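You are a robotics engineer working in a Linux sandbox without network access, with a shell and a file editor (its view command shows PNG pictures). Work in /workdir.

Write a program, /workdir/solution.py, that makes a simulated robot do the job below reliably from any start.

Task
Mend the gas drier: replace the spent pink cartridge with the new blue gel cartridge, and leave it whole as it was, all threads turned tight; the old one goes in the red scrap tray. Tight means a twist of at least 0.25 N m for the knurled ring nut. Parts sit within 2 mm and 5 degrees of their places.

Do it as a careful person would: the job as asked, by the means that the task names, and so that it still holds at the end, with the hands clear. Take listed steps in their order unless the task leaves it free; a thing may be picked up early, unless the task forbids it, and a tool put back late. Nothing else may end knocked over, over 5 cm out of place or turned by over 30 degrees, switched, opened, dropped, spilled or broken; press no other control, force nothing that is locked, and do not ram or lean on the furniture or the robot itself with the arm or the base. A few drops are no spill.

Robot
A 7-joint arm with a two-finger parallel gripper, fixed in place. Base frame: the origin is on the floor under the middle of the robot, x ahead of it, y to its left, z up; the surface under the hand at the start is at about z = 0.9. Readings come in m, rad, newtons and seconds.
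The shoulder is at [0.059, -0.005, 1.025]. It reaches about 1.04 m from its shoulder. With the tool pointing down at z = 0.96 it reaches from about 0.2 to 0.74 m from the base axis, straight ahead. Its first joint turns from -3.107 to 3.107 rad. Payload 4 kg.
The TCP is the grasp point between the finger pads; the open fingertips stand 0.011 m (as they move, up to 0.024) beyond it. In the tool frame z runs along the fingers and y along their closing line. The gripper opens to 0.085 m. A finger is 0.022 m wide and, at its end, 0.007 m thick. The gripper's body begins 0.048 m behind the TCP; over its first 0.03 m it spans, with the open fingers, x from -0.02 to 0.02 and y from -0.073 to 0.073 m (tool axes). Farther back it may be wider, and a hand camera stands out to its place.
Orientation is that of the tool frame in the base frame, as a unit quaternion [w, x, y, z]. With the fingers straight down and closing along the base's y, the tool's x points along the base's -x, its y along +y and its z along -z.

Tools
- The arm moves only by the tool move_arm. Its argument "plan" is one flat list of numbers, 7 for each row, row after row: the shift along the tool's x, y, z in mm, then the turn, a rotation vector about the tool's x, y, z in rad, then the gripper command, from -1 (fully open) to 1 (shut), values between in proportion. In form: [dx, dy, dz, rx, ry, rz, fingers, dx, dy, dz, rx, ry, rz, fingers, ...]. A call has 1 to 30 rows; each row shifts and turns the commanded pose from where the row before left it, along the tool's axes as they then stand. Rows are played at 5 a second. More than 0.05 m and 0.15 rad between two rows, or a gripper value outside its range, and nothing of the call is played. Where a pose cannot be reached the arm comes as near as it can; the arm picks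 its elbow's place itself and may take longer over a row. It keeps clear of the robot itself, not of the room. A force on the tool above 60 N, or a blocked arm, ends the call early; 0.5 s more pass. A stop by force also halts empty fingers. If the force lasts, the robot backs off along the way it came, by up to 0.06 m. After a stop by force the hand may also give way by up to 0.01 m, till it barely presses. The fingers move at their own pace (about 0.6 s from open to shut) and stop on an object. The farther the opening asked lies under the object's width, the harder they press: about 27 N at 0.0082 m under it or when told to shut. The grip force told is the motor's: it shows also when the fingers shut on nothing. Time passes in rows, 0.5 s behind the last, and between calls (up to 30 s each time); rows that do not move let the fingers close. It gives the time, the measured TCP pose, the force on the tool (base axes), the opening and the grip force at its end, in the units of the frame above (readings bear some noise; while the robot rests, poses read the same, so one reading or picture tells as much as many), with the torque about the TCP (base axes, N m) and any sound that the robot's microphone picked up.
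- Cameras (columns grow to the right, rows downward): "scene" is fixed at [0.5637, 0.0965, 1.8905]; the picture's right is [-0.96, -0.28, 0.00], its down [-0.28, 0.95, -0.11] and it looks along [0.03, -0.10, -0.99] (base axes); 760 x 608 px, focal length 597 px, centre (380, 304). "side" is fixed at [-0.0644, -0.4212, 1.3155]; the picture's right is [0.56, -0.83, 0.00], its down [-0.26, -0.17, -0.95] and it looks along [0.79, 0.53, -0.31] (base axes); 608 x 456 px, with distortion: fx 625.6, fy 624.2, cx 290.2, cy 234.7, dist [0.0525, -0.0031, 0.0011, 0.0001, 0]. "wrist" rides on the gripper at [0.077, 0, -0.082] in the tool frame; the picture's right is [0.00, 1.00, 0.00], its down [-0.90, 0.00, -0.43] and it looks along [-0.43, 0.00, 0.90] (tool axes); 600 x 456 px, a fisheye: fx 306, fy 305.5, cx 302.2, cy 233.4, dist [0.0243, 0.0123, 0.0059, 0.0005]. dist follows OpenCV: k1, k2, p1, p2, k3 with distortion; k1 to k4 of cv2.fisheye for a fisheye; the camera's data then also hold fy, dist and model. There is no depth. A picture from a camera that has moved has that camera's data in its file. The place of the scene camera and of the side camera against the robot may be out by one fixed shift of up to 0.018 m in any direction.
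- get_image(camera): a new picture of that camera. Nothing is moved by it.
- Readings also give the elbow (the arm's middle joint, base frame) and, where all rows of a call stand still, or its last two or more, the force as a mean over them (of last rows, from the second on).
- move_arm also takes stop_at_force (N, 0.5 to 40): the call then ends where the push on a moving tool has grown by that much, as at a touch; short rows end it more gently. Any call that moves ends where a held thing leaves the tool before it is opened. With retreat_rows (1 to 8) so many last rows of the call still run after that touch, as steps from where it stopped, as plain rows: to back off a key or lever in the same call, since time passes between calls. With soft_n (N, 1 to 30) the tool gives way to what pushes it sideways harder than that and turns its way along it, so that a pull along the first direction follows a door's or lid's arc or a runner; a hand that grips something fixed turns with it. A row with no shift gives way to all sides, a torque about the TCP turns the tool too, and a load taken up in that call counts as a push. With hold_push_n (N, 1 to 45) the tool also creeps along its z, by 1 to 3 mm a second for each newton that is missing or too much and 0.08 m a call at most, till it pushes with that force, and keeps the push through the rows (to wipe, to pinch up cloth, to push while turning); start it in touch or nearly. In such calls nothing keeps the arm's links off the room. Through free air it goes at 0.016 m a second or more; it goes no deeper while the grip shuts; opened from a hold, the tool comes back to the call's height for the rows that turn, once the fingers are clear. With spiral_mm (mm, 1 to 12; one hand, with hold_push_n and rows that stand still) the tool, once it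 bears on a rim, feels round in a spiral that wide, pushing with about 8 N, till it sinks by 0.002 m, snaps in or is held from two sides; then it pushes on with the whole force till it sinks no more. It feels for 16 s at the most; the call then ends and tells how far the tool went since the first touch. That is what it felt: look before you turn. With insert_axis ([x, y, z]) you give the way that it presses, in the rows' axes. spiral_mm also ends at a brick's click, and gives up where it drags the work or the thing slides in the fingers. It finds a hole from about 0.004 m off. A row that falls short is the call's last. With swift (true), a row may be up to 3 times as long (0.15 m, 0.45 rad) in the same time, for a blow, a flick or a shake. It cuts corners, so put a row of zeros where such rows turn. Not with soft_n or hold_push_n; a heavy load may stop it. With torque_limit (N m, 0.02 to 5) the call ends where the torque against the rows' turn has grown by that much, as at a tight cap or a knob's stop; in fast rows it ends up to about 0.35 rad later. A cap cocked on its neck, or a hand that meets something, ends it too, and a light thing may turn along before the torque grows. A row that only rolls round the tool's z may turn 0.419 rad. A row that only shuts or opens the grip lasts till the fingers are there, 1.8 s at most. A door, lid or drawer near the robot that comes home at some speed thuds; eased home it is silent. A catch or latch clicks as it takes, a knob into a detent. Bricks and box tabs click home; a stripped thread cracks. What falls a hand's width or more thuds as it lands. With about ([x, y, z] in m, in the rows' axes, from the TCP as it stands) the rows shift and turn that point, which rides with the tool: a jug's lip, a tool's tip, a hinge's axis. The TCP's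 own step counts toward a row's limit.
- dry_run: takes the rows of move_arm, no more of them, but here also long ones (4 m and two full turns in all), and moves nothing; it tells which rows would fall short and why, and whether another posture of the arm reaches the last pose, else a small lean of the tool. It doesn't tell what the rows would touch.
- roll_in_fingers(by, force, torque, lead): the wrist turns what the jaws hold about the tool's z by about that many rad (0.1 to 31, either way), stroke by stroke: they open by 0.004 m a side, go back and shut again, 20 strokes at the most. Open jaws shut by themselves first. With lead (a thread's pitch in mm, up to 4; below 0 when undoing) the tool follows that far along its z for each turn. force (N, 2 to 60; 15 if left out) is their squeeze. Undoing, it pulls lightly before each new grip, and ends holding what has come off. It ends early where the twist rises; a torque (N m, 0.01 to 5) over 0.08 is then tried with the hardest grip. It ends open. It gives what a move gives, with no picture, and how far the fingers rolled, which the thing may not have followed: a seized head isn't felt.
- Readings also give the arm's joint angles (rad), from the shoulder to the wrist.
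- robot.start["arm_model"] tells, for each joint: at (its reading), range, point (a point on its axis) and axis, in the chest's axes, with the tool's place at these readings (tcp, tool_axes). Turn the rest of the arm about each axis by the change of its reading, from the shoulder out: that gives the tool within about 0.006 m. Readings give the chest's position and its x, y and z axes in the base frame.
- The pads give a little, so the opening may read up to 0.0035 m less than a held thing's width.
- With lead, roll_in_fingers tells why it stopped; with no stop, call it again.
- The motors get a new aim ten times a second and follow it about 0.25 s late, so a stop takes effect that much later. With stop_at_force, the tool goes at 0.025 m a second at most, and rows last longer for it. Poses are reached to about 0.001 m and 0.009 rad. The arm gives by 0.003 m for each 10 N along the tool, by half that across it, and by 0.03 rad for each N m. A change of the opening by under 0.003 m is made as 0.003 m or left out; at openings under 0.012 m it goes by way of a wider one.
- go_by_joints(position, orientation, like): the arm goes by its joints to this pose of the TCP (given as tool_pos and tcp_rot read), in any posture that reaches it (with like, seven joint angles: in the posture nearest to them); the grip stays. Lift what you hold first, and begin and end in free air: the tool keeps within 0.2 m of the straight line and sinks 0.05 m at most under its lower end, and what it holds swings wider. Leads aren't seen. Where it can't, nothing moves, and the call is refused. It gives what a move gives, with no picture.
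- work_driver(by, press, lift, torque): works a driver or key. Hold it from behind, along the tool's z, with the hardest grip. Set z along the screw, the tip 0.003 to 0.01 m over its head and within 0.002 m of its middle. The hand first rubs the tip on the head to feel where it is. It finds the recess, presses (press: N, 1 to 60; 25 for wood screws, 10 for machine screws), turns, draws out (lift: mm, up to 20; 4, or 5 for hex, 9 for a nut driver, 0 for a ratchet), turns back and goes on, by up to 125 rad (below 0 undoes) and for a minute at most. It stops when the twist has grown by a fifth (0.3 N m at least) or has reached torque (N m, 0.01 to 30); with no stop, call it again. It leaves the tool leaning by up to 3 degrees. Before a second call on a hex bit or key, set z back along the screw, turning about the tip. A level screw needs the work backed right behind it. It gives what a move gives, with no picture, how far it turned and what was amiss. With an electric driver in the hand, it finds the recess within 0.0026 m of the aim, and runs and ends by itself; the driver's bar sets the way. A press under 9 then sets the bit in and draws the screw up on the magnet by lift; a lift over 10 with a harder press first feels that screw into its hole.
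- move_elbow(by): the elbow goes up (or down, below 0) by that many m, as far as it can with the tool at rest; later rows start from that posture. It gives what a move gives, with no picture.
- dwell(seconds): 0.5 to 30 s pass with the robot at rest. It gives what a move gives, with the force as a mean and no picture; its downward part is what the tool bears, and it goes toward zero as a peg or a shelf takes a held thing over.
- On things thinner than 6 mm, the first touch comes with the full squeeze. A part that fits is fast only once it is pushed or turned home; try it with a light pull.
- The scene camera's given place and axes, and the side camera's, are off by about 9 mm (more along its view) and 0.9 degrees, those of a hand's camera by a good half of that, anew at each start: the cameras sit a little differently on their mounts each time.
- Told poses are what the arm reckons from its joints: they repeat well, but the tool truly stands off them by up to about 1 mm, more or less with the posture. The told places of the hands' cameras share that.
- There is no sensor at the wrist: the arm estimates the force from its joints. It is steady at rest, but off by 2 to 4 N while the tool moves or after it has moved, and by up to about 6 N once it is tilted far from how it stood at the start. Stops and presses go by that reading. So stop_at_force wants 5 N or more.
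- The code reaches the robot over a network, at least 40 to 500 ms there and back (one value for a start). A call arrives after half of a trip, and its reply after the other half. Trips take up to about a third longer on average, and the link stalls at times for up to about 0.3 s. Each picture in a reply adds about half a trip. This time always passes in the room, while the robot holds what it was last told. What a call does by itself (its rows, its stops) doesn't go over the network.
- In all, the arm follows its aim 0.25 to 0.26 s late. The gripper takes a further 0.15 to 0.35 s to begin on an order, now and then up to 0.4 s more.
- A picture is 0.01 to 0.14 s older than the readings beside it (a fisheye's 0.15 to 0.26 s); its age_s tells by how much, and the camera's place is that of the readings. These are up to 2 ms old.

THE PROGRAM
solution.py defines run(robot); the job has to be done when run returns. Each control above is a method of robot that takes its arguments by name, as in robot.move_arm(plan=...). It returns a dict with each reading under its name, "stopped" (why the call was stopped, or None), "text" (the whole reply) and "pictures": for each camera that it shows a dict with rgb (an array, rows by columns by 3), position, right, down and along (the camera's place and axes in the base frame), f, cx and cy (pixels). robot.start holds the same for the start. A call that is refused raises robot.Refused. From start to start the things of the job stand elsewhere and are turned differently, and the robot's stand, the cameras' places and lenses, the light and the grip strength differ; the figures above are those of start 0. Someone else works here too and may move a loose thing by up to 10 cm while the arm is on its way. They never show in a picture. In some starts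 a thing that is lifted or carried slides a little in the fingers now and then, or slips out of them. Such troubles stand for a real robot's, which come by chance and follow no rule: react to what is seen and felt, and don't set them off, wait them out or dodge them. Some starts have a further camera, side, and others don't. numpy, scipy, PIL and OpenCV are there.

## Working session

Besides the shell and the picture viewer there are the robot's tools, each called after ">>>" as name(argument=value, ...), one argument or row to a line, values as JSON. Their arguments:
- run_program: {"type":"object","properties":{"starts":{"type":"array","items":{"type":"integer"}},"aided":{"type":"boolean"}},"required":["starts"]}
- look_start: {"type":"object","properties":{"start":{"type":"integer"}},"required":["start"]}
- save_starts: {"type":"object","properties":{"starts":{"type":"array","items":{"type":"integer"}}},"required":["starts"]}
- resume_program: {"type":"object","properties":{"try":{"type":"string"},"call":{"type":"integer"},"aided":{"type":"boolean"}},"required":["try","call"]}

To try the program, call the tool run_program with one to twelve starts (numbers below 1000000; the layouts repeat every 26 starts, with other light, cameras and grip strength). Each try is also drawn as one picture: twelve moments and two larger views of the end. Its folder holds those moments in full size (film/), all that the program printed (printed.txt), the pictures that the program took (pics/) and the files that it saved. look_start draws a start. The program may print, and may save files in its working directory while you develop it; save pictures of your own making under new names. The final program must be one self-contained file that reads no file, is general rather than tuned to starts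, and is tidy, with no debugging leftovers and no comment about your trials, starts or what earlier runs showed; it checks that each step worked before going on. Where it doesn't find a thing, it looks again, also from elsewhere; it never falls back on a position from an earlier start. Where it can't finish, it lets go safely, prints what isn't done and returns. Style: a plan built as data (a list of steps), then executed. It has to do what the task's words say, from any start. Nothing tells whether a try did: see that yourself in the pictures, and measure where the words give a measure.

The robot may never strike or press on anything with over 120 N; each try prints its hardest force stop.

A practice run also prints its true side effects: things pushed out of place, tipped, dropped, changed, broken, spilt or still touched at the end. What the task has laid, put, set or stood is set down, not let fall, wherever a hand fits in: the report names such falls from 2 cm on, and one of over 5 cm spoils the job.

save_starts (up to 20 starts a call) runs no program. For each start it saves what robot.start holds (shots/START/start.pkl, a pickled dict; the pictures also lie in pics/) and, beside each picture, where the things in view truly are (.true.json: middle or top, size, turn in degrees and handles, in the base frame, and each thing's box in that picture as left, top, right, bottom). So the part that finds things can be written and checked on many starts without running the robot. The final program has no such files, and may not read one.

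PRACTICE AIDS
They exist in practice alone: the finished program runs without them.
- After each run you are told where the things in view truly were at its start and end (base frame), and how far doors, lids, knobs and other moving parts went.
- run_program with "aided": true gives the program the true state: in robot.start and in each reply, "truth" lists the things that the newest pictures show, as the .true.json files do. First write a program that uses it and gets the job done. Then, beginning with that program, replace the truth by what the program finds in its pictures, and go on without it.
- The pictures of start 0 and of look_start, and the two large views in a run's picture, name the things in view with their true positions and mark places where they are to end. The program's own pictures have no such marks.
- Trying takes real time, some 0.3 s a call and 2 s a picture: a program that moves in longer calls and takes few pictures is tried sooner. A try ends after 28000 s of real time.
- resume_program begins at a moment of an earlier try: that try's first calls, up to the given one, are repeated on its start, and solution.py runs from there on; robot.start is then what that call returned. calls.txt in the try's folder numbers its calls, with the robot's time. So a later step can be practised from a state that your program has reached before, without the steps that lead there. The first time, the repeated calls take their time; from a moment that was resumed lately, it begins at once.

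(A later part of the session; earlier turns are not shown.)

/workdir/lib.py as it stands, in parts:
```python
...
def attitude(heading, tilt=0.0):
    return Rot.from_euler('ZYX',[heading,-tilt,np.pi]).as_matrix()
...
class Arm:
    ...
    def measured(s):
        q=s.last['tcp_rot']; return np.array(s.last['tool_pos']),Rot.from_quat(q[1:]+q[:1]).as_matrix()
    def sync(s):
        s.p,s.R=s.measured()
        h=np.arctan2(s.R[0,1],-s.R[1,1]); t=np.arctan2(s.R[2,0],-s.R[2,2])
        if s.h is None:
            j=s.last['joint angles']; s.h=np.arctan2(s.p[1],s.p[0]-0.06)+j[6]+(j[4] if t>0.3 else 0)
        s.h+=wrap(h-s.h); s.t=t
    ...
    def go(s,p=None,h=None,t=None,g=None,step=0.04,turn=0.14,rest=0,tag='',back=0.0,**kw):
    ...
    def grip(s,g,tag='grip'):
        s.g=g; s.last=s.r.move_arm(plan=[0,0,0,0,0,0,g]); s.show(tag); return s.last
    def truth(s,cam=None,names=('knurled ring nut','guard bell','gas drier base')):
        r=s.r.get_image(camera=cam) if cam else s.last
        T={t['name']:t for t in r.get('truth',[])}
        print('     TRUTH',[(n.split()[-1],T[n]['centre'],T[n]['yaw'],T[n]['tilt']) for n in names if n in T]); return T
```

View /workdir/v/m.png

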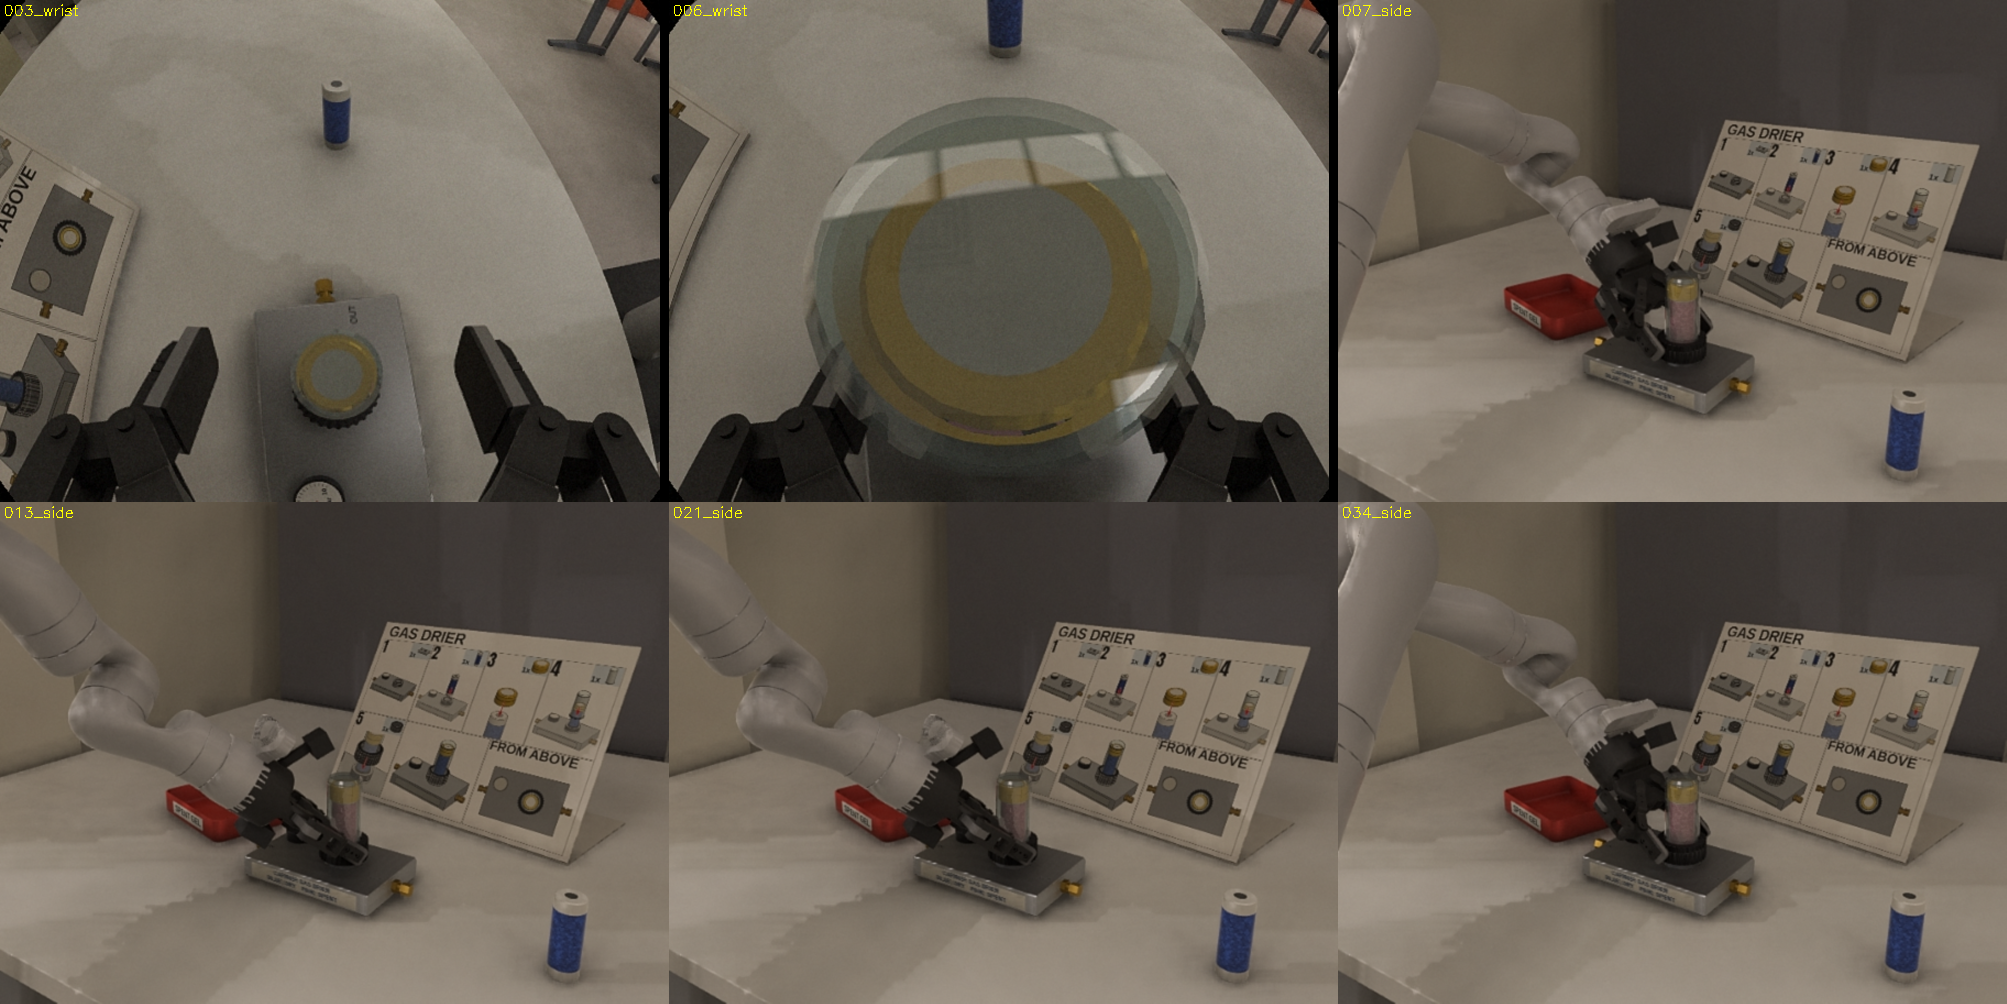

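```bash
cd /workdir; cat > solution.py <<'EOF'
import sys; sys.path.insert(0,'/workdir')
from lib import *
def run(robot):
    c=np.array([0.588,-0.016,0.948])
    a=Arm(robot); th=np.radians(52); B=0.005
    az=np.arctan2(c[1],c[0]-0.06); h0=az-np.radians(95); h1=az-np.radians(35)
    at=lambda h,z: np.array([c[0],c[1],z])-B*attitude(h,th)[:,2]
    z=0.955
    a.go(at(h0,z),h0,th)
    for k in range(16):
        a.grip(1)
        z+=0.0004
        a.go(at(h1,z),h1,back=B,tag='turn',rest=2); a.truth()
        f0=a.last['mean force'][2] if 'mean force' in a.last else a.last['wrist_force'][2]
        a.go(at(h1,z+0.002),rest=3,tag='pull');T=a.truth()
        if T['knurled ring nut']['centre'][2]>0.962: break
        a.go(at(h1,z))
        a.grip(-0.7)
        a.go(at(h0,z),h0,back=B,tag='back')
    a.truth('side')
    print(a.last.keys())
EOF
```

```text
(no output)
```

>>> resume_program(
  try="004_start0",
  call=27,
  aided=true,
)

```text
start 0: the program ran to its end; ended at 207 s after 98 calls; force stops 0; side effects: none; picture: runs/005_start0/film.png
truly, at the start (base frame, m): gas drier base middle [0.588, 0.004, 0.926], turned -90.0 degrees; blue gel cartridge middle [0.553, -0.29, 0.942], turned -1.0 degrees; dust cap middle [0.588, -0.016, 1.02], turned -90.0 degrees; guard bell middle [0.588, -0.016, 0.993], turned -90.0 degrees; knurled ring nut middle [0.588, -0.016, 0.948], turned -90.0 degrees; spent pink cartridge middle [0.588, -0.016, 0.978], turned -90.0 degrees; scrap top [0.658, 0.242, 0.904], turned -108.0 degrees
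truly, at the end (base frame, m): gas drier base middle [0.59, 0.004, 0.926], turned -89.0 degrees; blue gel cartridge middle [0.553, -0.29, 0.942], turned -1.0 degrees; dust cap middle [0.59, -0.016, 1.02], turned -89.0 degrees; guard bell middle [0.59, -0.016, 0.993], turned -89.0 degrees; knurled ring nut middle [0.59, -0.016, 0.954], turned -45.0 degrees; spent pink cartridge middle [0.59, -0.016, 0.978], turned -89.0 degrees; scrap top [0.658, 0.242, 0.904], turned -108.0 degrees; red scrap tray middle [0.658, 0.242, 0.917], turned -108.0 degrees; leaflet middle [0.916, -0.036, 1.033], turned -99.0 degrees
 1.3] er=[ 0.    -0.008  0.004] h=-37 F=[2.2, -2.7, -2.9] T=[0.63, 0.0, 0.07] o=0.0584 g=26.6 ['mean force: [2.82, -2.67, -2.11]']
     TRUTH [('nut', [0.59, -0.016, 0.954], -104.0, 0), ('bell', [0.59, -0.016, 0.993], -89.0, 0), ('base', [0.59, 0.004, 0.926], -89.0, 0)]
           t=193.1 p=[ 0.5861 -0.0137  0.9674] e=[ 1.3 -0.1  3.3] er=[ 0.003 -0.009  0.004] h=-37 F=[4.6, -2.1, 0.9] T=[0.6, 0.05, 0.02] o=0.0584 g=26.9 
grip       t=195.0 p=[ 0.5855 -0.0137  0.9665] e=[ 0.7 -0.1  2.4] er=[-0.001  0.     0.002] h=-37 F=[1.7, -1.0, -1.7] T=[0.05, 0.06, -0.13] o=0.0723 g=0.0 ['mean force: [2.13, -1.87, -0.73]']
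back       t=197.2 p=[ 0.588  -0.0117  0.9673] e=[-0.5  0.4  3.2] er=[-0.003  0.    -0.002] h=-97 F=[0.3, -0.3, -1.6] T=[-0.15, 0.05, -0.21] o=0.0723 g=0.1 
grip       t=199.0 p=[ 0.5907 -0.0123  0.9674] e=[ 2.2 -0.2  3.3] er=[-0.002 -0.007  0.006] h=-97 F=[6.8, -0.1, 0.0] T=[-0.34, 0.23, -0.25] o=0.0578 g=27.0 ['mean force: [4.77, -0.01, -0.7]']
turn       t=201.7 p=[ 0.5861 -0.0136  0.9675] e=[1.3 0.  3. ] er=[-0.004 -0.008  0.002] h=-37 F=[3.7, -2.9, -0.1] T=[0.3, 0.05, 0.0] o=0.0578 g=27.2 ['mean force: [3.94, -2.6, -0.42]']
     TRUTH [('nut', [0.59, -0.016, 0.954], -45.0, 0), ('bell', [0.59, -0.016, 0.993], -89.0, 0), ('base', [0.59, 0.004, 0.926], -89.0, 0)]
pull       t=203.0 p=[ 0.5855 -0.0139  0.9699] e=[ 0.7 -0.3  3.4] er=[-0.004 -0.005  0.002] h=-37 F=[2.9, -0.7, -1.1] T=[0.18, 0.05, -0.12] o=0.0578 g=27.2 ['mean force: [3.02, -0.85, -1.1]']
     TRUTH [('nut', [0.589, -0.016, 0.956], -46.0, 0), ('bell', [0.59, -0.016, 0.993], -89.0, 0), ('base', [0.59, 0.004, 0.926], -89.0, 0)]
           t=203.8 p=[ 0.5857 -0.0136  0.9677] e=[0.9 0.  3.2] er=[-0.004 -0.007  0.004] h=-37 F=[4.4, -1.3, -0.5] T=[0.23, 0.12, -0.08] o=0.0578 g=26.5 
grip       t=204.9 p=[ 0.585  -0.0137  0.9678] e=[ 0.2 -0.1  3.3] er=[-0.007  0.001  0.002] h=-37 F=[1.6, -0.7, 0.2] T=[0.22, 0.21, -0.19] o=0.0729 g=0.2 ['mean force: [2.63, -0.79, -0.2]']
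back       t=207.1 p=[ 0.588  -0.0117  0.9673] e=[-0.5  0.4  2.8] er=[ 0.001  0.002 -0.001] h=-97 F=[1.0, 0.5, -0.9] T=[-0.09, 0.07, -0.22] o=0.0729 g=0.0 
     TRUTH [('nut', [0.59, -0.016, 0.954], -45.0, 0), ('bell', [0.59, -0.016, 0.993], -89.0, 0), ('base', [0.59, 0.004, 0.926], -89.0, 0)]
dict_keys(['stopped', 'text', 't', 'tool_pos', 'tcp_rot', 'wrist_force', 'wrist_torque', 'opening', 'grip_force', 'joint angles', 'elbow', "joints allow a turn about the tool's z of", 'chest position', 'chest axes', 'truth', 'pictures'])
```

```bash
cd /workdir; grep -E "^turn|^pull|TRUTH" runs/005*/printed.txt | sed -E "s/er=\[[^]]*\]//; s/, \('base.*//" | cut -c1-220
```

```text
turn       t=43.3 p=[ 0.5851 -0.0139  0.9579] e=[ 0.3 -0.3 -0.6]  h=-37 F=[-0.4, -0.1, -1.3] T=[-0.1, -0.03, -0.18] o=0.0578 g=26.5 ['mean force: [-0.39, -0.27, -1.26]']
     TRUTH [('nut', [0.588, -0.016, 0.949], 151.0, 0), ('bell', [0.588, -0.016, 0.993], -90.0, 0)
pull       t=44.7 p=[ 0.5851 -0.0139  0.9579] e=[ 0.3 -0.3 -2.6]  h=-37 F=[-1.6, 0.0, -8.6] T=[0.17, -0.03, -0.2] o=0.0578 g=26.5 ['mean force: [-0.54, -0.05, -7.45]']
     TRUTH [('nut', [0.588, -0.016, 0.949], 151.0, 0), ('bell', [0.588, -0.016, 0.993], -90.0, 0)
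turn       t=54.1 p=[ 0.5853 -0.0139  0.9581] e=[ 0.5 -0.3 -0.8]  h=-37 F=[0.3, -1.6, -4.8] T=[0.38, -0.04, -0.2] o=0.0584 g=27.2 ['mean force: [1.37, -1.37, -2.22]']
     TRUTH [('nut', [0.589, -0.016, 0.95], -150.0, 0), ('bell', [0.589, -0.016, 0.993], -90.0, 0)
pull       t=55.5 p=[ 0.5863 -0.0143  0.9585] e=[ 1.5 -0.7 -2.4]  h=-37 F=[2.0, -0.7, -11.8] T=[0.12, -0.06, -0.09] o=0.0584 g=26.3 ['mean force: [1.71, -1.47, -10.52]']
     TRUTH [('nut', [0.589, -0.016, 0.95], -150.0, 0), ('bell', [0.59, -0.016, 0.993], -89.0, 0)
turn       t=66.1 p=[ 0.5863 -0.0141  0.9596] e=[ 1.5 -0.5  0.3]  h=-37 F=[4.4, -0.6, -1.7] T=[0.19, -0.11, -0.18] o=0.0571 g=26.5 ['mean force: [3.93, -0.9, -1.75]']
     TRUTH [('nut', [0.59, -0.016, 0.95], -92.0, 0), ('bell', [0.59, -0.016, 0.993], -89.0, 0)
pull       t=67.5 p=[ 0.5863 -0.0141  0.9596] e=[ 1.5 -0.5 -1.7]  h=-37 F=[5.2, -0.8, -6.3] T=[0.26, -0.27, -0.16] o=0.0571 g=26.4 ['mean force: [5.14, -0.82, -5.81]']
     TRUTH [('nut', [0.59, -0.016, 0.95], -92.0, 0), ('bell', [0.59, -0.016, 0.993], -89.0, 0)
turn       t=75.9 p=[ 0.5858 -0.0138  0.9597] e=[ 1.  -0.2  0. ]  h=-37 F=[0.7, -2.4, -0.3] T=[0.56, 0.0, -0.09] o=0.0581 g=26.8 ['mean force: [0.83, -2.63, -0.52]']
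     TRUTH [('nut', [0.59, -0.016, 0.95], -32.0, 0), ('bell', [0.59, -0.016, 0.993], -89.0, 0)
pull       t=77.3 p=[ 0.5858 -0.0138  0.9597] e=[ 1.  -0.2 -2. ]  h=-37 F=[3.5, -2.7, -5.4] T=[0.56, -0.07, -0.1] o=0.0581 g=26.5 ['mean force: [3.54, -2.71, -5.27]']
     TRUTH [('nut', [0.59, -0.016, 0.95], -32.0, 0), ('bell', [0.59, -0.016, 0.993], -89.0, 0)
turn       t=86.0 p=[ 0.586  -0.0138  0.9604] e=[ 1.2 -0.2  0.3]  h=-37 F=[4.9, -0.1, -1.7] T=[0.22, -0.12, -0.15] o=0.0581 g=26.2 ['mean force: [3.84, -0.28, -1.65]']
     TRUTH [('nut', [0.59, -0.016, 0.951], 27.0, 0), ('bell', [0.59, -0.016, 0.993], -89.0, 0)
pull       t=87.4 p=[ 0.586  -0.0138  0.9604] e=[ 1.2 -0.2 -1.7]  h=-37 F=[3.4, -0.2, -8.9] T=[0.29, -0.14, -0.12] o=0.0581 g=26.5 ['mean force: [4.23, -0.42, -7.48]']
     TRUTH [('nut', [0.59, -0.016, 0.951], 27.0, 0), ('bell', [0.59, -0.016, 0.993], -89.0, 0)
turn       t=97.3 p=[ 0.5858 -0.0136  0.9609] e=[1.  0.  0.4]  h=-37 F=[2.0, -1.3, -0.3] T=[0.45, 0.05, -0.15] o=0.0571 g=27.4 ['mean force: [2.44, -1.24, -0.36]']
     TRUTH [('nut', [0.59, -0.016, 0.951], 86.0, 0), ('bell', [0.59, -0.016, 0.993], -89.0, 0)
pull       t=98.7 p=[ 0.5858 -0.0136  0.9609] e=[ 1.   0.  -1.6]  h=-37 F=[3.3, -1.1, -8.1] T=[0.46, 0.08, -0.16] o=0.0571 g=27.6 ['mean force: [3.83, -1.45, -6.93]']
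     TRUTH [('nut', [0.59, -0.016, 0.951], 86.0, 0), ('bell', [0.59, -0.016, 0.993], -89.0, 0)
turn       t=109.1 p=[ 0.5859 -0.0138  0.9614] e=[ 1.1 -0.2  0.5]  h=-37 F=[3.1, -1.3, -0.4] T=[0.43, -0.05, -0.2] o=0.0584 g=27.5 ['mean force: [3.06, -1.51, -0.34]']
     TRUTH [('nut', [0.59, -0.016, 0.951], 145.0, 0), ('bell', [0.59, -0.016, 0.993], -89.0, 0)
pull       t=110.5 p=[ 0.5859 -0.0138  0.9615] e=[ 1.1 -0.2 -1.4]  h=-37 F=[2.1, -1.1, -5.3] T=[0.45, -0.05, -0.22] o=0.0584 g=26.6 ['mean force: [2.51, -1.12, -4.35]']
     TRUTH [('nut', [0.59, -0.016, 0.951], 145.0, 0), ('bell', [0.59, -0.016, 0.993], -89.0, 0)
turn       t=118.9 p=[ 0.5859 -0.0134  0.9628] e=[1.1 0.2 1.5]  h=-37 F=[3.0, -1.0, -0.6] T=[0.37, -0.06, -0.1] o=0.0581 g=26.5 ['mean force: [2.68, -0.97, -0.41]']
     TRUTH [('nut', [0.59, -0.016, 0.952], -156.0, 0), ('bell', [0.59, -0.016, 0.993], -89.0, 0)
pull       t=120.3 p=[ 0.5859 -0.0134  0.9628] e=[ 1.1  0.2 -0.5]  h=-37 F=[3.8, -1.5, -5.3] T=[0.48, -0.2, -0.12] o=0.0581 g=26.1 ['mean force: [3.82, -1.43, -5.3]']
     TRUTH [('nut', [0.59, -0.016, 0.952], -156.0, 0), ('bell', [0.59, -0.016, 0.993], -89.0, 0)
turn       t=129.1 p=[ 0.5857 -0.0134  0.9631] e=[0.9 0.2 1.4]  h=-37 F=[0.8, -1.7, -1.2] T=[0.42, -0.12, 0.02] o=0.0578 g=26.3 ['mean force: [1.51, -1.48, -1.16]']
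     TRUTH [('nut', [0.59, -0.016, 0.952], -97.0, 0), ('bell', [0.59, -0.016, 0.993], -89.0, 0)
pull       t=130.4 p=[ 0.5857 -0.0134  0.9631] e=[ 0.9  0.2 -0.6]  h=-37 F=[2.2, -1.4, -9.1] T=[0.42, -0.09, -0.04] o=0.0578 g=26.7 ['mean force: [2.73, -1.93, -7.78]']
     TRUTH [('nut', [0.59, -0.016, 0.952], -97.0, 0), ('bell', [0.59, -0.016, 0.993], -89.0, 0)
turn       t=140.5 p=[ 0.5866 -0.0141  0.9641] e=[ 1.8 -0.5  2. ]  h=-37 F=[3.0, -2.8, 0.6] T=[0.49, -0.11, -0.16] o=0.0584 g=26.8 ['mean force: [3.17, -2.75, 0.53]']
     TRUTH [('nut', [0.59, -0.016, 0.952], -38.0, 0), ('bell', [0.59, -0.016, 0.993], -89.0, 0)
pull       t=141.8 p=[ 0.5866 -0.0141  0.9641] e=[ 1.8 -0.5  0. ]  h=-37 F=[4.1, -3.3, -4.0] T=[0.5, -0.1, -0.16] o=0.0584 g=26.8 ['mean force: [4.06, -3.32, -4.12]']
     TRUTH [('nut', [0.59, -0.016, 0.952], -38.0, 0), ('bell', [0.59, -0.016, 0.993], -89.0, 0)
turn       t=150.2 p=[ 0.586  -0.0138  0.9647] e=[ 1.2 -0.2  2.2]  h=-37 F=[3.2, -1.9, -0.5] T=[0.4, 0.03, 0.02] o=0.0571 g=27.2 ['mean force: [2.57, -1.9, -0.62]']
     TRUTH [('nut', [0.59, -0.016, 0.953], 20.0, 0), ('bell', [0.59, -0.016, 0.993], -89.0, 0)
pull       t=151.6 p=[ 0.586  -0.0138  0.9648] e=[ 1.2 -0.2  0.3]  h=-37 F=[3.5, -2.4, -5.4] T=[0.44, -0.07, 0.01] o=0.0571 g=26.7 ['mean force: [3.62, -2.35, -5.32]']
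     TRUTH [('nut', [0.59, -0.016, 0.953], 20.0, 0), ('bell', [0.59, -0.016, 0.993], -89.0, 0)
turn       t=160.0 p=[ 0.5857 -0.0134  0.9651] e=[0.9 0.2 2.2]  h=-37 F=[3.5, -0.4, -0.2] T=[0.36, -0.03, -0.06] o=0.0581 g=26.6 ['mean force: [3.04, -0.42, -0.19]']
     TRUTH [('nut', [0.59, -0.016, 0.953], 79.0, 0), ('bell', [0.59, -0.016, 0.993], -89.0, 0)
pull       t=161.3 p=[ 0.5858 -0.0134  0.9651] e=[1.  0.2 0.2]  h=-37 F=[4.3, -0.7, -4.9] T=[0.38, -0.06, -0.08] o=0.0581 g=27.1 ['mean force: [4.37, -0.78, -4.93]']
     TRUTH [('nut', [0.59, -0.016, 0.953], 79.0, 0), ('bell', [0.59, -0.016, 0.993], -89.0, 0)
turn       t=169.9 p=[ 0.5864 -0.0139  0.9659] e=[ 1.6 -0.3  2.6]  h=-37 F=[2.0, -0.3, -0.1] T=[0.25, -0.06, -0.02] o=0.0581 g=26.4 ['mean force: [1.58, -0.55, -0.11]']
     TRUTH [('nut', [0.59, -0.016, 0.953], 138.0, 0), ('bell', [0.59, -0.016, 0.993], -89.0, 0)
pull       t=171.3 p=[ 0.5864 -0.0139  0.966 ] e=[ 1.6 -0.3  0.7]  h=-37 F=[2.5, -0.3, -4.4] T=[0.28, -0.13, -0.03] o=0.0581 g=26.6 ['mean force: [2.64, -0.43, -4.41]']
     TRUTH [('nut', [0.59, -0.016, 0.953], 138.0, 0), ('bell', [0.59, -0.016, 0.993], -89.0, 0)
turn       t=180.1 p=[ 0.5856 -0.0135  0.9667] e=[0.8 0.1 3. ]  h=-37 F=[3.3, 1.3, -0.3] T=[0.21, 0.01, -0.18] o=0.0578 g=26.3 ['mean force: [3.15, 1.38, -0.36]']
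     TRUTH [('nut', [0.59, -0.016, 0.954], -163.0, 0), ('bell', [0.59, -0.016, 0.993], -89.0, 0)
pull       t=181.5 p=[ 0.5856 -0.0135  0.9667] e=[0.8 0.1 1. ]  h=-37 F=[4.0, 1.3, -4.7] T=[0.24, -0.01, -0.23] o=0.0578 g=27.0 ['mean force: [4.04, 1.15, -4.73]']
     TRUTH [('nut', [0.59, -0.016, 0.954], -163.0, 0), ('bell', [0.59, -0.016, 0.993], -89.0, 0)
turn       t=190.2 p=[ 0.5861 -0.0137  0.9674] e=[ 1.3 -0.1  3.3]  h=-37 F=[3.0, -2.3, 0.9] T=[0.53, 0.01, 0.05] o=0.0584 g=26.7 ['mean force: [2.71, -2.59, 0.86]']
     TRUTH [('nut', [0.59, -0.016, 0.954], -104.0, 0), ('bell', [0.59, -0.016, 0.993], -89.0, 0)
pull       t=191.6 p=[ 0.5862 -0.0137  0.9674] e=[ 1.4 -0.1  1.3]  h=-37 F=[2.2, -2.7, -2.9] T=[0.63, 0.0, 0.07] o=0.0584 g=26.6 ['mean force: [2.82, -2.67, -2.11]']
     TRUTH [('nut', [0.59, -0.016, 0.954], -104.0, 0), ('bell', [0.59, -0.016, 0.993], -89.0, 0)
turn       t=201.7 p=[ 0.5861 -0.0136  0.9675] e=[1.3 0.  3. ]  h=-37 F=[3.7, -2.9, -0.1] T=[0.3, 0.05, 0.0] o=0.0578 g=27.2 ['mean force: [3.94, -2.6, -0.42]']
     TRUTH [('nut', [0.59, -0.016, 0.954], -45.0, 0), ('bell', [0.59, -0.016, 0.993], -89.0, 0)
pull       t=203.0 p=[ 0.5855 -0.0139  0.9699] e=[ 0.7 -0.3  3.4]  h=-37 F=[2.9, -0.7, -1.1] T=[0.18, 0.05, -0.12] o=0.0578 g=27.2 ['mean force: [3.02, -0.85, -1.1]']
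     TRUTH [('nut', [0.589, -0.016, 0.956], -46.0, 0), ('bell', [0.59, -0.016, 0.993], -89.0, 0)
     TRUTH [('nut', [0.59, -0.016, 0.954], -45.0, 0), ('bell', [0.59, -0.016, 0.993], -89.0, 0)
```

```bash
cd /workdir; grep -v TRUTH runs/005*/printed.txt | sed -E "s/o=.*g=[0-9.]*//; s/T=\[[^]]*\]//" | cut -c1-200 | sed -n '1,14p;38,66p'
```

```text
           t=39.1 p=[ 0.5888 -0.0125  0.9575] e=[ 0.3 -0.4 -0.6] er=[-0.     0.001 -0.001] h=-97 F=[-0.6, 0.0, -0.7]   
grip       t=40.7 p=[ 0.5884 -0.0124  0.9577] e=[-0.1 -0.3 -0.4] er=[-0.002  0.001 -0.003] h=-97 F=[-2.4, -0.8, -0.5]   ['mean force: [-1.59, -0.38, -0.33]']
turn       t=43.3 p=[ 0.5851 -0.0139  0.9579] e=[ 0.3 -0.3 -0.6] er=[-0.005 -0.003  0.003] h=-37 F=[-0.4, -0.1, -1.3]   ['mean force: [-0.39, -0.27, -1.26]']
pull       t=44.7 p=[ 0.5851 -0.0139  0.9579] e=[ 0.3 -0.3 -2.6] er=[-0.004 -0.001  0.003] h=-37 F=[-1.6, 0.0, -8.6]   ['mean force: [-0.54, -0.05, -7.45]']
           t=45.5 p=[ 0.5851 -0.0139  0.9579] e=[ 0.3 -0.3 -0.6] er=[-0.004 -0.001  0.003] h=-37 F=[-2.1, 0.4, -1.9]   
grip       t=46.7 p=[ 0.5851 -0.014   0.9581] e=[ 0.3 -0.4 -0.4] er=[-0.004 -0.001  0.003] h=-37 F=[0.4, -1.3, 0.7]   ['mean force: [-0.5, -0.57, -1.84]']
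back       t=48.9 p=[ 0.5884 -0.0117  0.9577] e=[-0.1  0.4 -0.8] er=[ 0.001 -0.005  0.005] h=-97 F=[1.0, 1.2, -3.1]   
grip       t=50.7 p=[ 0.5889 -0.0122  0.9578] e=[ 0.4 -0.1 -0.7] er=[-0.    -0.005  0.002] h=-97 F=[0.7, 1.9, -2.8]   ['mean force: [0.87, 1.77, -2.69]']
turn       t=54.1 p=[ 0.5853 -0.0139  0.9581] e=[ 0.5 -0.3 -0.8] er=[ 0.001 -0.007 -0.   ] h=-37 F=[0.3, -1.6, -4.8]   ['mean force: [1.37, -1.37, -2.22]']
pull       t=55.5 p=[ 0.5863 -0.0143  0.9585] e=[ 1.5 -0.7 -2.4] er=[ 0.001 -0.002  0.002] h=-37 F=[2.0, -0.7, -11.8]   ['mean force: [1.71, -1.47, -10.52]']
           t=56.3 p=[ 0.5865 -0.0145  0.9584] e=[ 1.7 -0.9 -0.5] er=[ 0.003 -0.006  0.   ] h=-37 F=[1.6, -0.3, -8.1]   
grip       t=59.2 p=[ 0.5865 -0.0143  0.9573] e=[ 1.7 -0.7 -1.6] er=[ 0.001 -0.002  0.002] h=-37 F=[1.2, -3.1, 1.2]   ['mean force: [0.73, -1.72, -2.26]']
back       t=61.4 p=[ 0.5884 -0.0126  0.9586] e=[-0.1 -0.5 -0.3] er=[ 0.001 -0.005  0.005] h=-97 F=[0.6, -0.2, -0.1]   
grip       t=63.5 p=[ 0.5901 -0.0126  0.9594] e=[ 1.6 -0.5  0.5] er=[-0.001 -0.008  0.002] h=-97 F=[1.9, -1.9, 0.6]   ['mean force: [1.52, -1.11, 0.46]']
grip       t=106.5 p=[ 0.5902 -0.0122  0.9612] e=[ 1.7 -0.1  0.7] er=[-0.002 -0.01   0.007] h=-97 F=[4.4, 1.2, -1.1]   ['mean force: [3.39, 0.47, -0.68]']
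turn       t=109.1 p=[ 0.5859 -0.0138  0.9614] e=[ 1.1 -0.2  0.5] er=[ 0.003 -0.009  0.004] h=-37 F=[3.1, -1.3, -0.4]   ['mean force: [3.06, -1.51, -0.34]']
pull       t=110.5 p=[ 0.5859 -0.0138  0.9615] e=[ 1.1 -0.2 -1.4] er=[ 0.004 -0.008  0.002] h=-37 F=[2.1, -1.1, -5.3]   ['mean force: [2.51, -1.12, -4.35]']
           t=111.3 p=[ 0.5859 -0.0138  0.9615] e=[ 1.1 -0.2  0.6] er=[ 0.004 -0.008  0.002] h=-37 F=[1.4, -0.6, -2.6]   
grip       t=112.4 p=[ 0.5857 -0.0136  0.9623] e=[0.9 0.  1.4] er=[-0.006 -0.003  0.001] h=-37 F=[1.1, -1.1, -0.8]   ['mean force: [1.48, -0.85, -3.32]']
back       t=114.7 p=[ 0.5887 -0.0113  0.9618] e=[0.2 0.8 0.9] er=[ 0.002  0.002 -0.   ] h=-97 F=[0.9, -0.5, 1.0]   
grip       t=116.3 p=[ 0.5906 -0.0116  0.9624] e=[2.1 0.5 1.5] er=[-0.    -0.003  0.004] h=-97 F=[5.2, 0.4, -0.2]   ['mean force: [4.02, 0.15, 0.35]']
turn       t=118.9 p=[ 0.5859 -0.0134  0.9628] e=[1.1 0.2 1.5] er=[-0.001 -0.004  0.   ] h=-37 F=[3.0, -1.0, -0.6]   ['mean force: [2.68, -0.97, -0.41]']
pull       t=120.3 p=[ 0.5859 -0.0134  0.9628] e=[ 1.1  0.2 -0.5] er=[ 0.001 -0.005 -0.   ] h=-37 F=[3.8, -1.5, -5.3]   ['mean force: [3.82, -1.43, -5.3]']
           t=121.1 p=[ 0.5859 -0.0135  0.9628] e=[1.1 0.1 1.5] er=[ 0.001 -0.005 -0.   ] h=-37 F=[2.8, -1.1, -0.4]   
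grip       t=122.4 p=[ 0.5851 -0.0139  0.9628] e=[ 0.3 -0.3  1.5] er=[-0.001  0.003 -0.   ] h=-37 F=[1.5, -1.9, -0.5]   ['mean force: [1.86, -1.54, -1.63]']
back       t=124.8 p=[ 0.5887 -0.0117  0.9621] e=[0.2 0.4 0.8] er=[-0.003  0.    -0.002] h=-97 F=[2.1, 1.7, -0.1]   
grip       t=126.5 p=[ 0.5905 -0.0114  0.9629] e=[2.  0.7 1.6] er=[-0.002 -0.004  0.006] h=-97 F=[6.3, 2.5, -1.8]   ['mean force: [5.17, 2.29, -1.41]']
turn       t=129.1 p=[ 0.5857 -0.0134  0.9631] e=[0.9 0.2 1.4] er=[-0.001 -0.006  0.003] h=-37 F=[0.8, -1.7, -1.2]   ['mean force: [1.51, -1.48, -1.16]']
pull       t=130.4 p=[ 0.5857 -0.0134  0.9631] e=[ 0.9  0.2 -0.6] er=[ 0.    -0.005  0.001] h=-37 F=[2.2, -1.4, -9.1]   ['mean force: [2.73, -1.93, -7.78]']
           t=131.9 p=[ 0.5857 -0.0134  0.9631] e=[0.9 0.2 1.4] er=[-0.    -0.004  0.004] h=-37 F=[3.2, -1.2, -1.3]   
grip       t=133.9 p=[ 0.5855 -0.0139  0.9633] e=[ 0.7 -0.3  1.6] er=[-0.    -0.004  0.004] h=-37 F=[1.1, -0.8, -1.3]   ['mean force: [2.13, -1.09, -1.5]']
back       t=136.2 p=[ 0.5883 -0.0123  0.9633] e=[-0.2 -0.2  1.6] er=[-0.002 -0.003  0.001] h=-97 F=[1.5, 0.9, -0.6]   
grip       t=137.9 p=[ 0.5906 -0.0126  0.9637] e=[ 2.1 -0.5  2. ] er=[-0.004 -0.009  0.005] h=-97 F=[5.6, 0.6, -0.1]   ['mean force: [4.61, 0.67, -0.23]']
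turn       t=140.5 p=[ 0.5866 -0.0141  0.9641] e=[ 1.8 -0.5  2. ] er=[ 0.003 -0.008 -0.002] h=-37 F=[3.0, -2.8, 0.6]   ['mean force: [3.17, -2.75, 0.53]']
pull       t=141.8 p=[ 0.5866 -0.0141  0.9641] e=[ 1.8 -0.5  0. ] er=[ 0.005 -0.008 -0.   ] h=-37 F=[4.1, -3.3, -4.0]   ['mean force: [4.06, -3.32, -4.12]']
           t=142.6 p=[ 0.5866 -0.0141  0.9641] e=[ 1.8 -0.5  2. ] er=[ 0.005 -0.008 -0.   ] h=-37 F=[3.4, -3.1, 0.4]   
grip       t=143.8 p=[ 0.5855 -0.0134  0.9642] e=[0.7 0.2 2.1] er=[ 0.001  0.001 -0.001] h=-37 F=[0.2, -0.5, -0.6]   ['mean force: [1.29, -1.5, -1.12]']
back       t=146.0 p=[ 0.5887 -0.0115  0.9644] e=[0.2 0.6 2.3] er=[ 0.001 -0.001 -0.   ] h=-97 F=[2.0, 2.3, -0.7]   
grip       t=147.6 p=[ 0.5907 -0.012   0.9646] e=[2.2 0.1 2.5] er=[-0.    -0.005  0.002] h=-97 F=[6.5, 0.1, 0.7]   ['mean force: [5.26, 0.7, 0.49]']
turn       t=150.2 p=[ 0.586  -0.0138  0.9647] e=[ 1.2 -0.2  2.2] er=[-0.002 -0.006  0.001] h=-37 F=[3.2, -1.9, -0.5]   ['mean force: [2.57, -1.9, -0.62]']
pull       t=151.6 p=[ 0.586  -0.0138  0.9648] e=[ 1.2 -0.2  0.3] er=[-0.    -0.006  0.002] h=-37 F=[3.5, -2.4, -5.4]   ['mean force: [3.62, -2.35, -5.32]']
           t=152.4 p=[ 0.586  -0.0138  0.9647] e=[ 1.2 -0.2  2.2] er=[-0.    -0.006  0.002] h=-37 F=[3.0, -1.9, -0.6]   
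grip       t=153.5 p=[ 0.5851 -0.0136  0.9649] e=[0.3 0.  2.4] er=[-0.003 -0.004 -0.   ] h=-37 F=[1.7, -2.6, -0.9]   ['mean force: [2.1, -2.11, -1.23]']
```

```bash
cd /workdir; tail -4 runs/005*/calls.txt; cat >> lib.py <<'EOF'
def settle(a,p,tag='settle',n=2,tol=0.0004):
    h,t=a.h,a.t
    for _ in range(n):
        m,R=a.measured()
        if np.linalg.norm(m-p)<tol: break
        a.p=m; a.go(p,h,t,tag=tag)
ALL=('knurled ring nut','guard bell','dust cap','spent pink cartridge','blue gel cartridge','gas drier base')
EOF
cat > solution.py <<'EOF'
import sys; sys.path.insert(0,'/workdir')
from lib import *
def run(robot):
    c=np.array([0.590,-0.016,0])
    Z=lambda z,c=c: np.array([c[0],c[1],z])
    a=Arm(robot)
    a.go(a.p+[0,0,0.12],g=-1)
    a.go(Z(1.09),-np.pi/2,0); a.sync(); a.go(Z(1.09),-np.pi/2,0)
    a.truth('wrist',ALL)
    a.go(Z(1.015),g=-0.5); settle(a,Z(1.015))
    a.grip(1)
    for dz in (0.002,0.005,0.01,0.02):
        a.go(Z(1.015+dz),step=0.002,rest=3,tag='pull',stop_at_force=8); a.truth(None,ALL)
    a.go(Z(1.125),step=0.005,rest=3,stop_at_force=8); a.truth('side',ALL); a.truth('wrist',ALL)
    P=np.array([0.42,-0.05,0])
    a.go(Z(1.125,P),step=0.02)
    a.go(Z(0.995,P),step=0.02);a.truth('side',ALL)
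    a.go(Z(0.960,P),step=0.002,stop_at_force=6,tag='set');a.truth('side',ALL); a.truth('wrist',ALL)
    a.grip(-1); a.go(Z(1.09,P)); a.truth('wrist',ALL)
    a.go(Z(1.09));a.truth('wrist',ALL)
    a.go(Z(1.033),g=-0.5); settle(a,Z(1.033))
    a.grip(1)
    for dz in (0.002,0.005,0.01,0.02):
        a.go(Z(1.033+dz),step=0.002,rest=3,tag='pull',stop_at_force=10); a.truth(None,ALL)
    a.go(Z(1.09),step=0.005,rest=3,stop_at_force=8); a.truth('side',ALL); a.truth('wrist',ALL)
EOF
```

```text
122 203.8 s move_arm
123 204.9 s move_arm
124 207.1 s move_arm
125 207.2 s get_image
```

>>> resume_program(
  try="005_start0",
  call=97,
  aided=true,
)

```text
start 0: the program ran to its end; ended at 204 s after 37 calls; force stops 0; side effects: none; picture: runs/006_start0/film.png
truly, at the start (base frame, m): gas drier base middle [0.588, 0.004, 0.926], turned -90.0 degrees; blue gel cartridge middle [0.553, -0.29, 0.942], turned -1.0 degrees; dust cap middle [0.588, -0.016, 1.02], turned -90.0 degrees; guard bell middle [0.588, -0.016, 0.993], turned -90.0 degrees; knurled ring nut middle [0.588, -0.016, 0.948], turned -90.0 degrees; spent pink cartridge middle [0.588, -0.016, 0.978], turned -90.0 degrees; scrap top [0.658, 0.242, 0.904], turned -108.0 degrees
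truly, at the end (base frame, m): gas drier base middle [0.427, -0.044, 0.926], turned -105.0 degrees; blue gel cartridge middle [0.553, -0.29, 0.942], turned -1.0 degrees; dust cap middle [0.422, -0.064, 1.02], turned -103.0 degrees; guard bell middle [0.421, -0.064, 0.993], turned -79.0 degrees; knurled ring nut middle [0.422, -0.064, 0.953], turned 84.0 degrees; spent pink cartridge middle [0.421, -0.064, 0.978], turned -103.0 degrees; scrap top [0.658, 0.242, 0.904], turned -108.0 degrees; red scrap tray middle [0.658, 0.242, 0.917], turned -108.0 degrees; leaflet middle [0.916, -0.036, 1.033], turned -99.0 degrees
0.07] o=0.0 g=16.5 ['mean force: [1.02, 0.84, 1.01]']
     TRUTH [('nut', [0.422, -0.064, 0.953], 84.0, 0), ('bell', [0.421, -0.064, 0.993], -79.0, 0), ('cap', [0.422, -0.064, 1.02], -103.0, 0), ('cartridge', [0.421, -0.064, 0.978], -103.0, 0), ('cartridge', [0.553, -0.29, 0.942], -1.0, 0), ('base', [0.427, -0.044, 0.926], -105.0, 0)]
pull       t=196.4 p=[ 0.5901 -0.0165  1.0377] e=[ 0.1 -0.5 -0.3] er=[-0.006  0.003 -0.001] h=-90 F=[0.8, 0.5, 0.9] T=[-0.11, 0.15, -0.1] o=0.0 g=17.0 ['mean force: [0.67, 0.49, 0.83]']
     TRUTH [('nut', [0.422, -0.064, 0.953], 84.0, 0), ('bell', [0.421, -0.064, 0.993], -79.0, 0), ('cap', [0.422, -0.064, 1.02], -103.0, 0), ('cartridge', [0.421, -0.064, 0.978], -103.0, 0), ('cartridge', [0.553, -0.29, 0.942], -1.0, 0), ('base', [0.427, -0.044, 0.926], -105.0, 0)]
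pull       t=198.2 p=[ 0.5899 -0.0164  1.0429] e=[-0.1 -0.4 -0.1] er=[-0.006  0.003 -0.001] h=-90 F=[0.9, 0.2, -0.3] T=[-0.02, 0.18, -0.09] o=0.0 g=16.9 ['mean force: [0.91, 0.25, -0.18]']
     TRUTH [('nut', [0.422, -0.064, 0.953], 84.0, 0), ('bell', [0.421, -0.064, 0.993], -79.0, 0), ('cap', [0.422, -0.064, 1.02], -103.0, 0), ('cartridge', [0.421, -0.064, 0.978], -103.0, 0), ('cartridge', [0.553, -0.29, 0.942], -1.0, 0), ('base', [0.427, -0.044, 0.926], -105.0, 0)]
pull       t=200.5 p=[ 0.5898 -0.016   1.0528] e=[-0.2  0.  -0.2] er=[-0.006  0.003 -0.001] h=-90 F=[0.0, 0.6, 1.0] T=[0.09, 0.07, -0.18] o=0.0 g=16.3 ['mean force: [0.04, 0.58, 1.21]']
     TRUTH [('nut', [0.422, -0.064, 0.953], 84.0, 0), ('bell', [0.421, -0.064, 0.993], -79.0, 0), ('cap', [0.422, -0.064, 1.02], -103.0, 0), ('cartridge', [0.421, -0.064, 0.978], -103.0, 0), ('cartridge', [0.553, -0.29, 0.942], -1.0, 0), ('base', [0.427, -0.044, 0.926], -105.0, 0)]
           t=203.3 p=[ 0.5907 -0.0167  1.0901] e=[ 0.7 -0.7  0.1] er=[-0.006  0.003 -0.001] h=-90 F=[1.0, 0.3, 0.7] T=[-0.13, 0.18, -0.07] o=0.0 g=16.5 ['mean force: [1.09, 0.39, 0.63]']
     TRUTH [('nut', [0.422, -0.064, 0.953], 84.0, 0), ('bell', [0.421, -0.064, 0.993], -79.0, 0), ('cap', [0.422, -0.064, 1.02], -103.0, 0), ('cartridge', [0.421, -0.064, 0.978], -103.0, 0), ('cartridge', [0.553, -0.29, 0.942], -1.0, 0), ('base', [0.427, -0.044, 0.926], -105.0, 0)]
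     TRUTH [('nut', [0.422, -0.064, 0.953], 84.0, 0), ('bell', [0.421, -0.064, 0.993], -79.0, 0), ('cap', [0.422, -0.064, 1.02], -103.0, 0), ('cartridge', [0.421, -0.064, 0.978], -103.0, 0), ('cartridge', [0.553, -0.29, 0.942], -1.0, 0), ('base', [0.427, -0.044, 0.926], -105.0, 0)]
```

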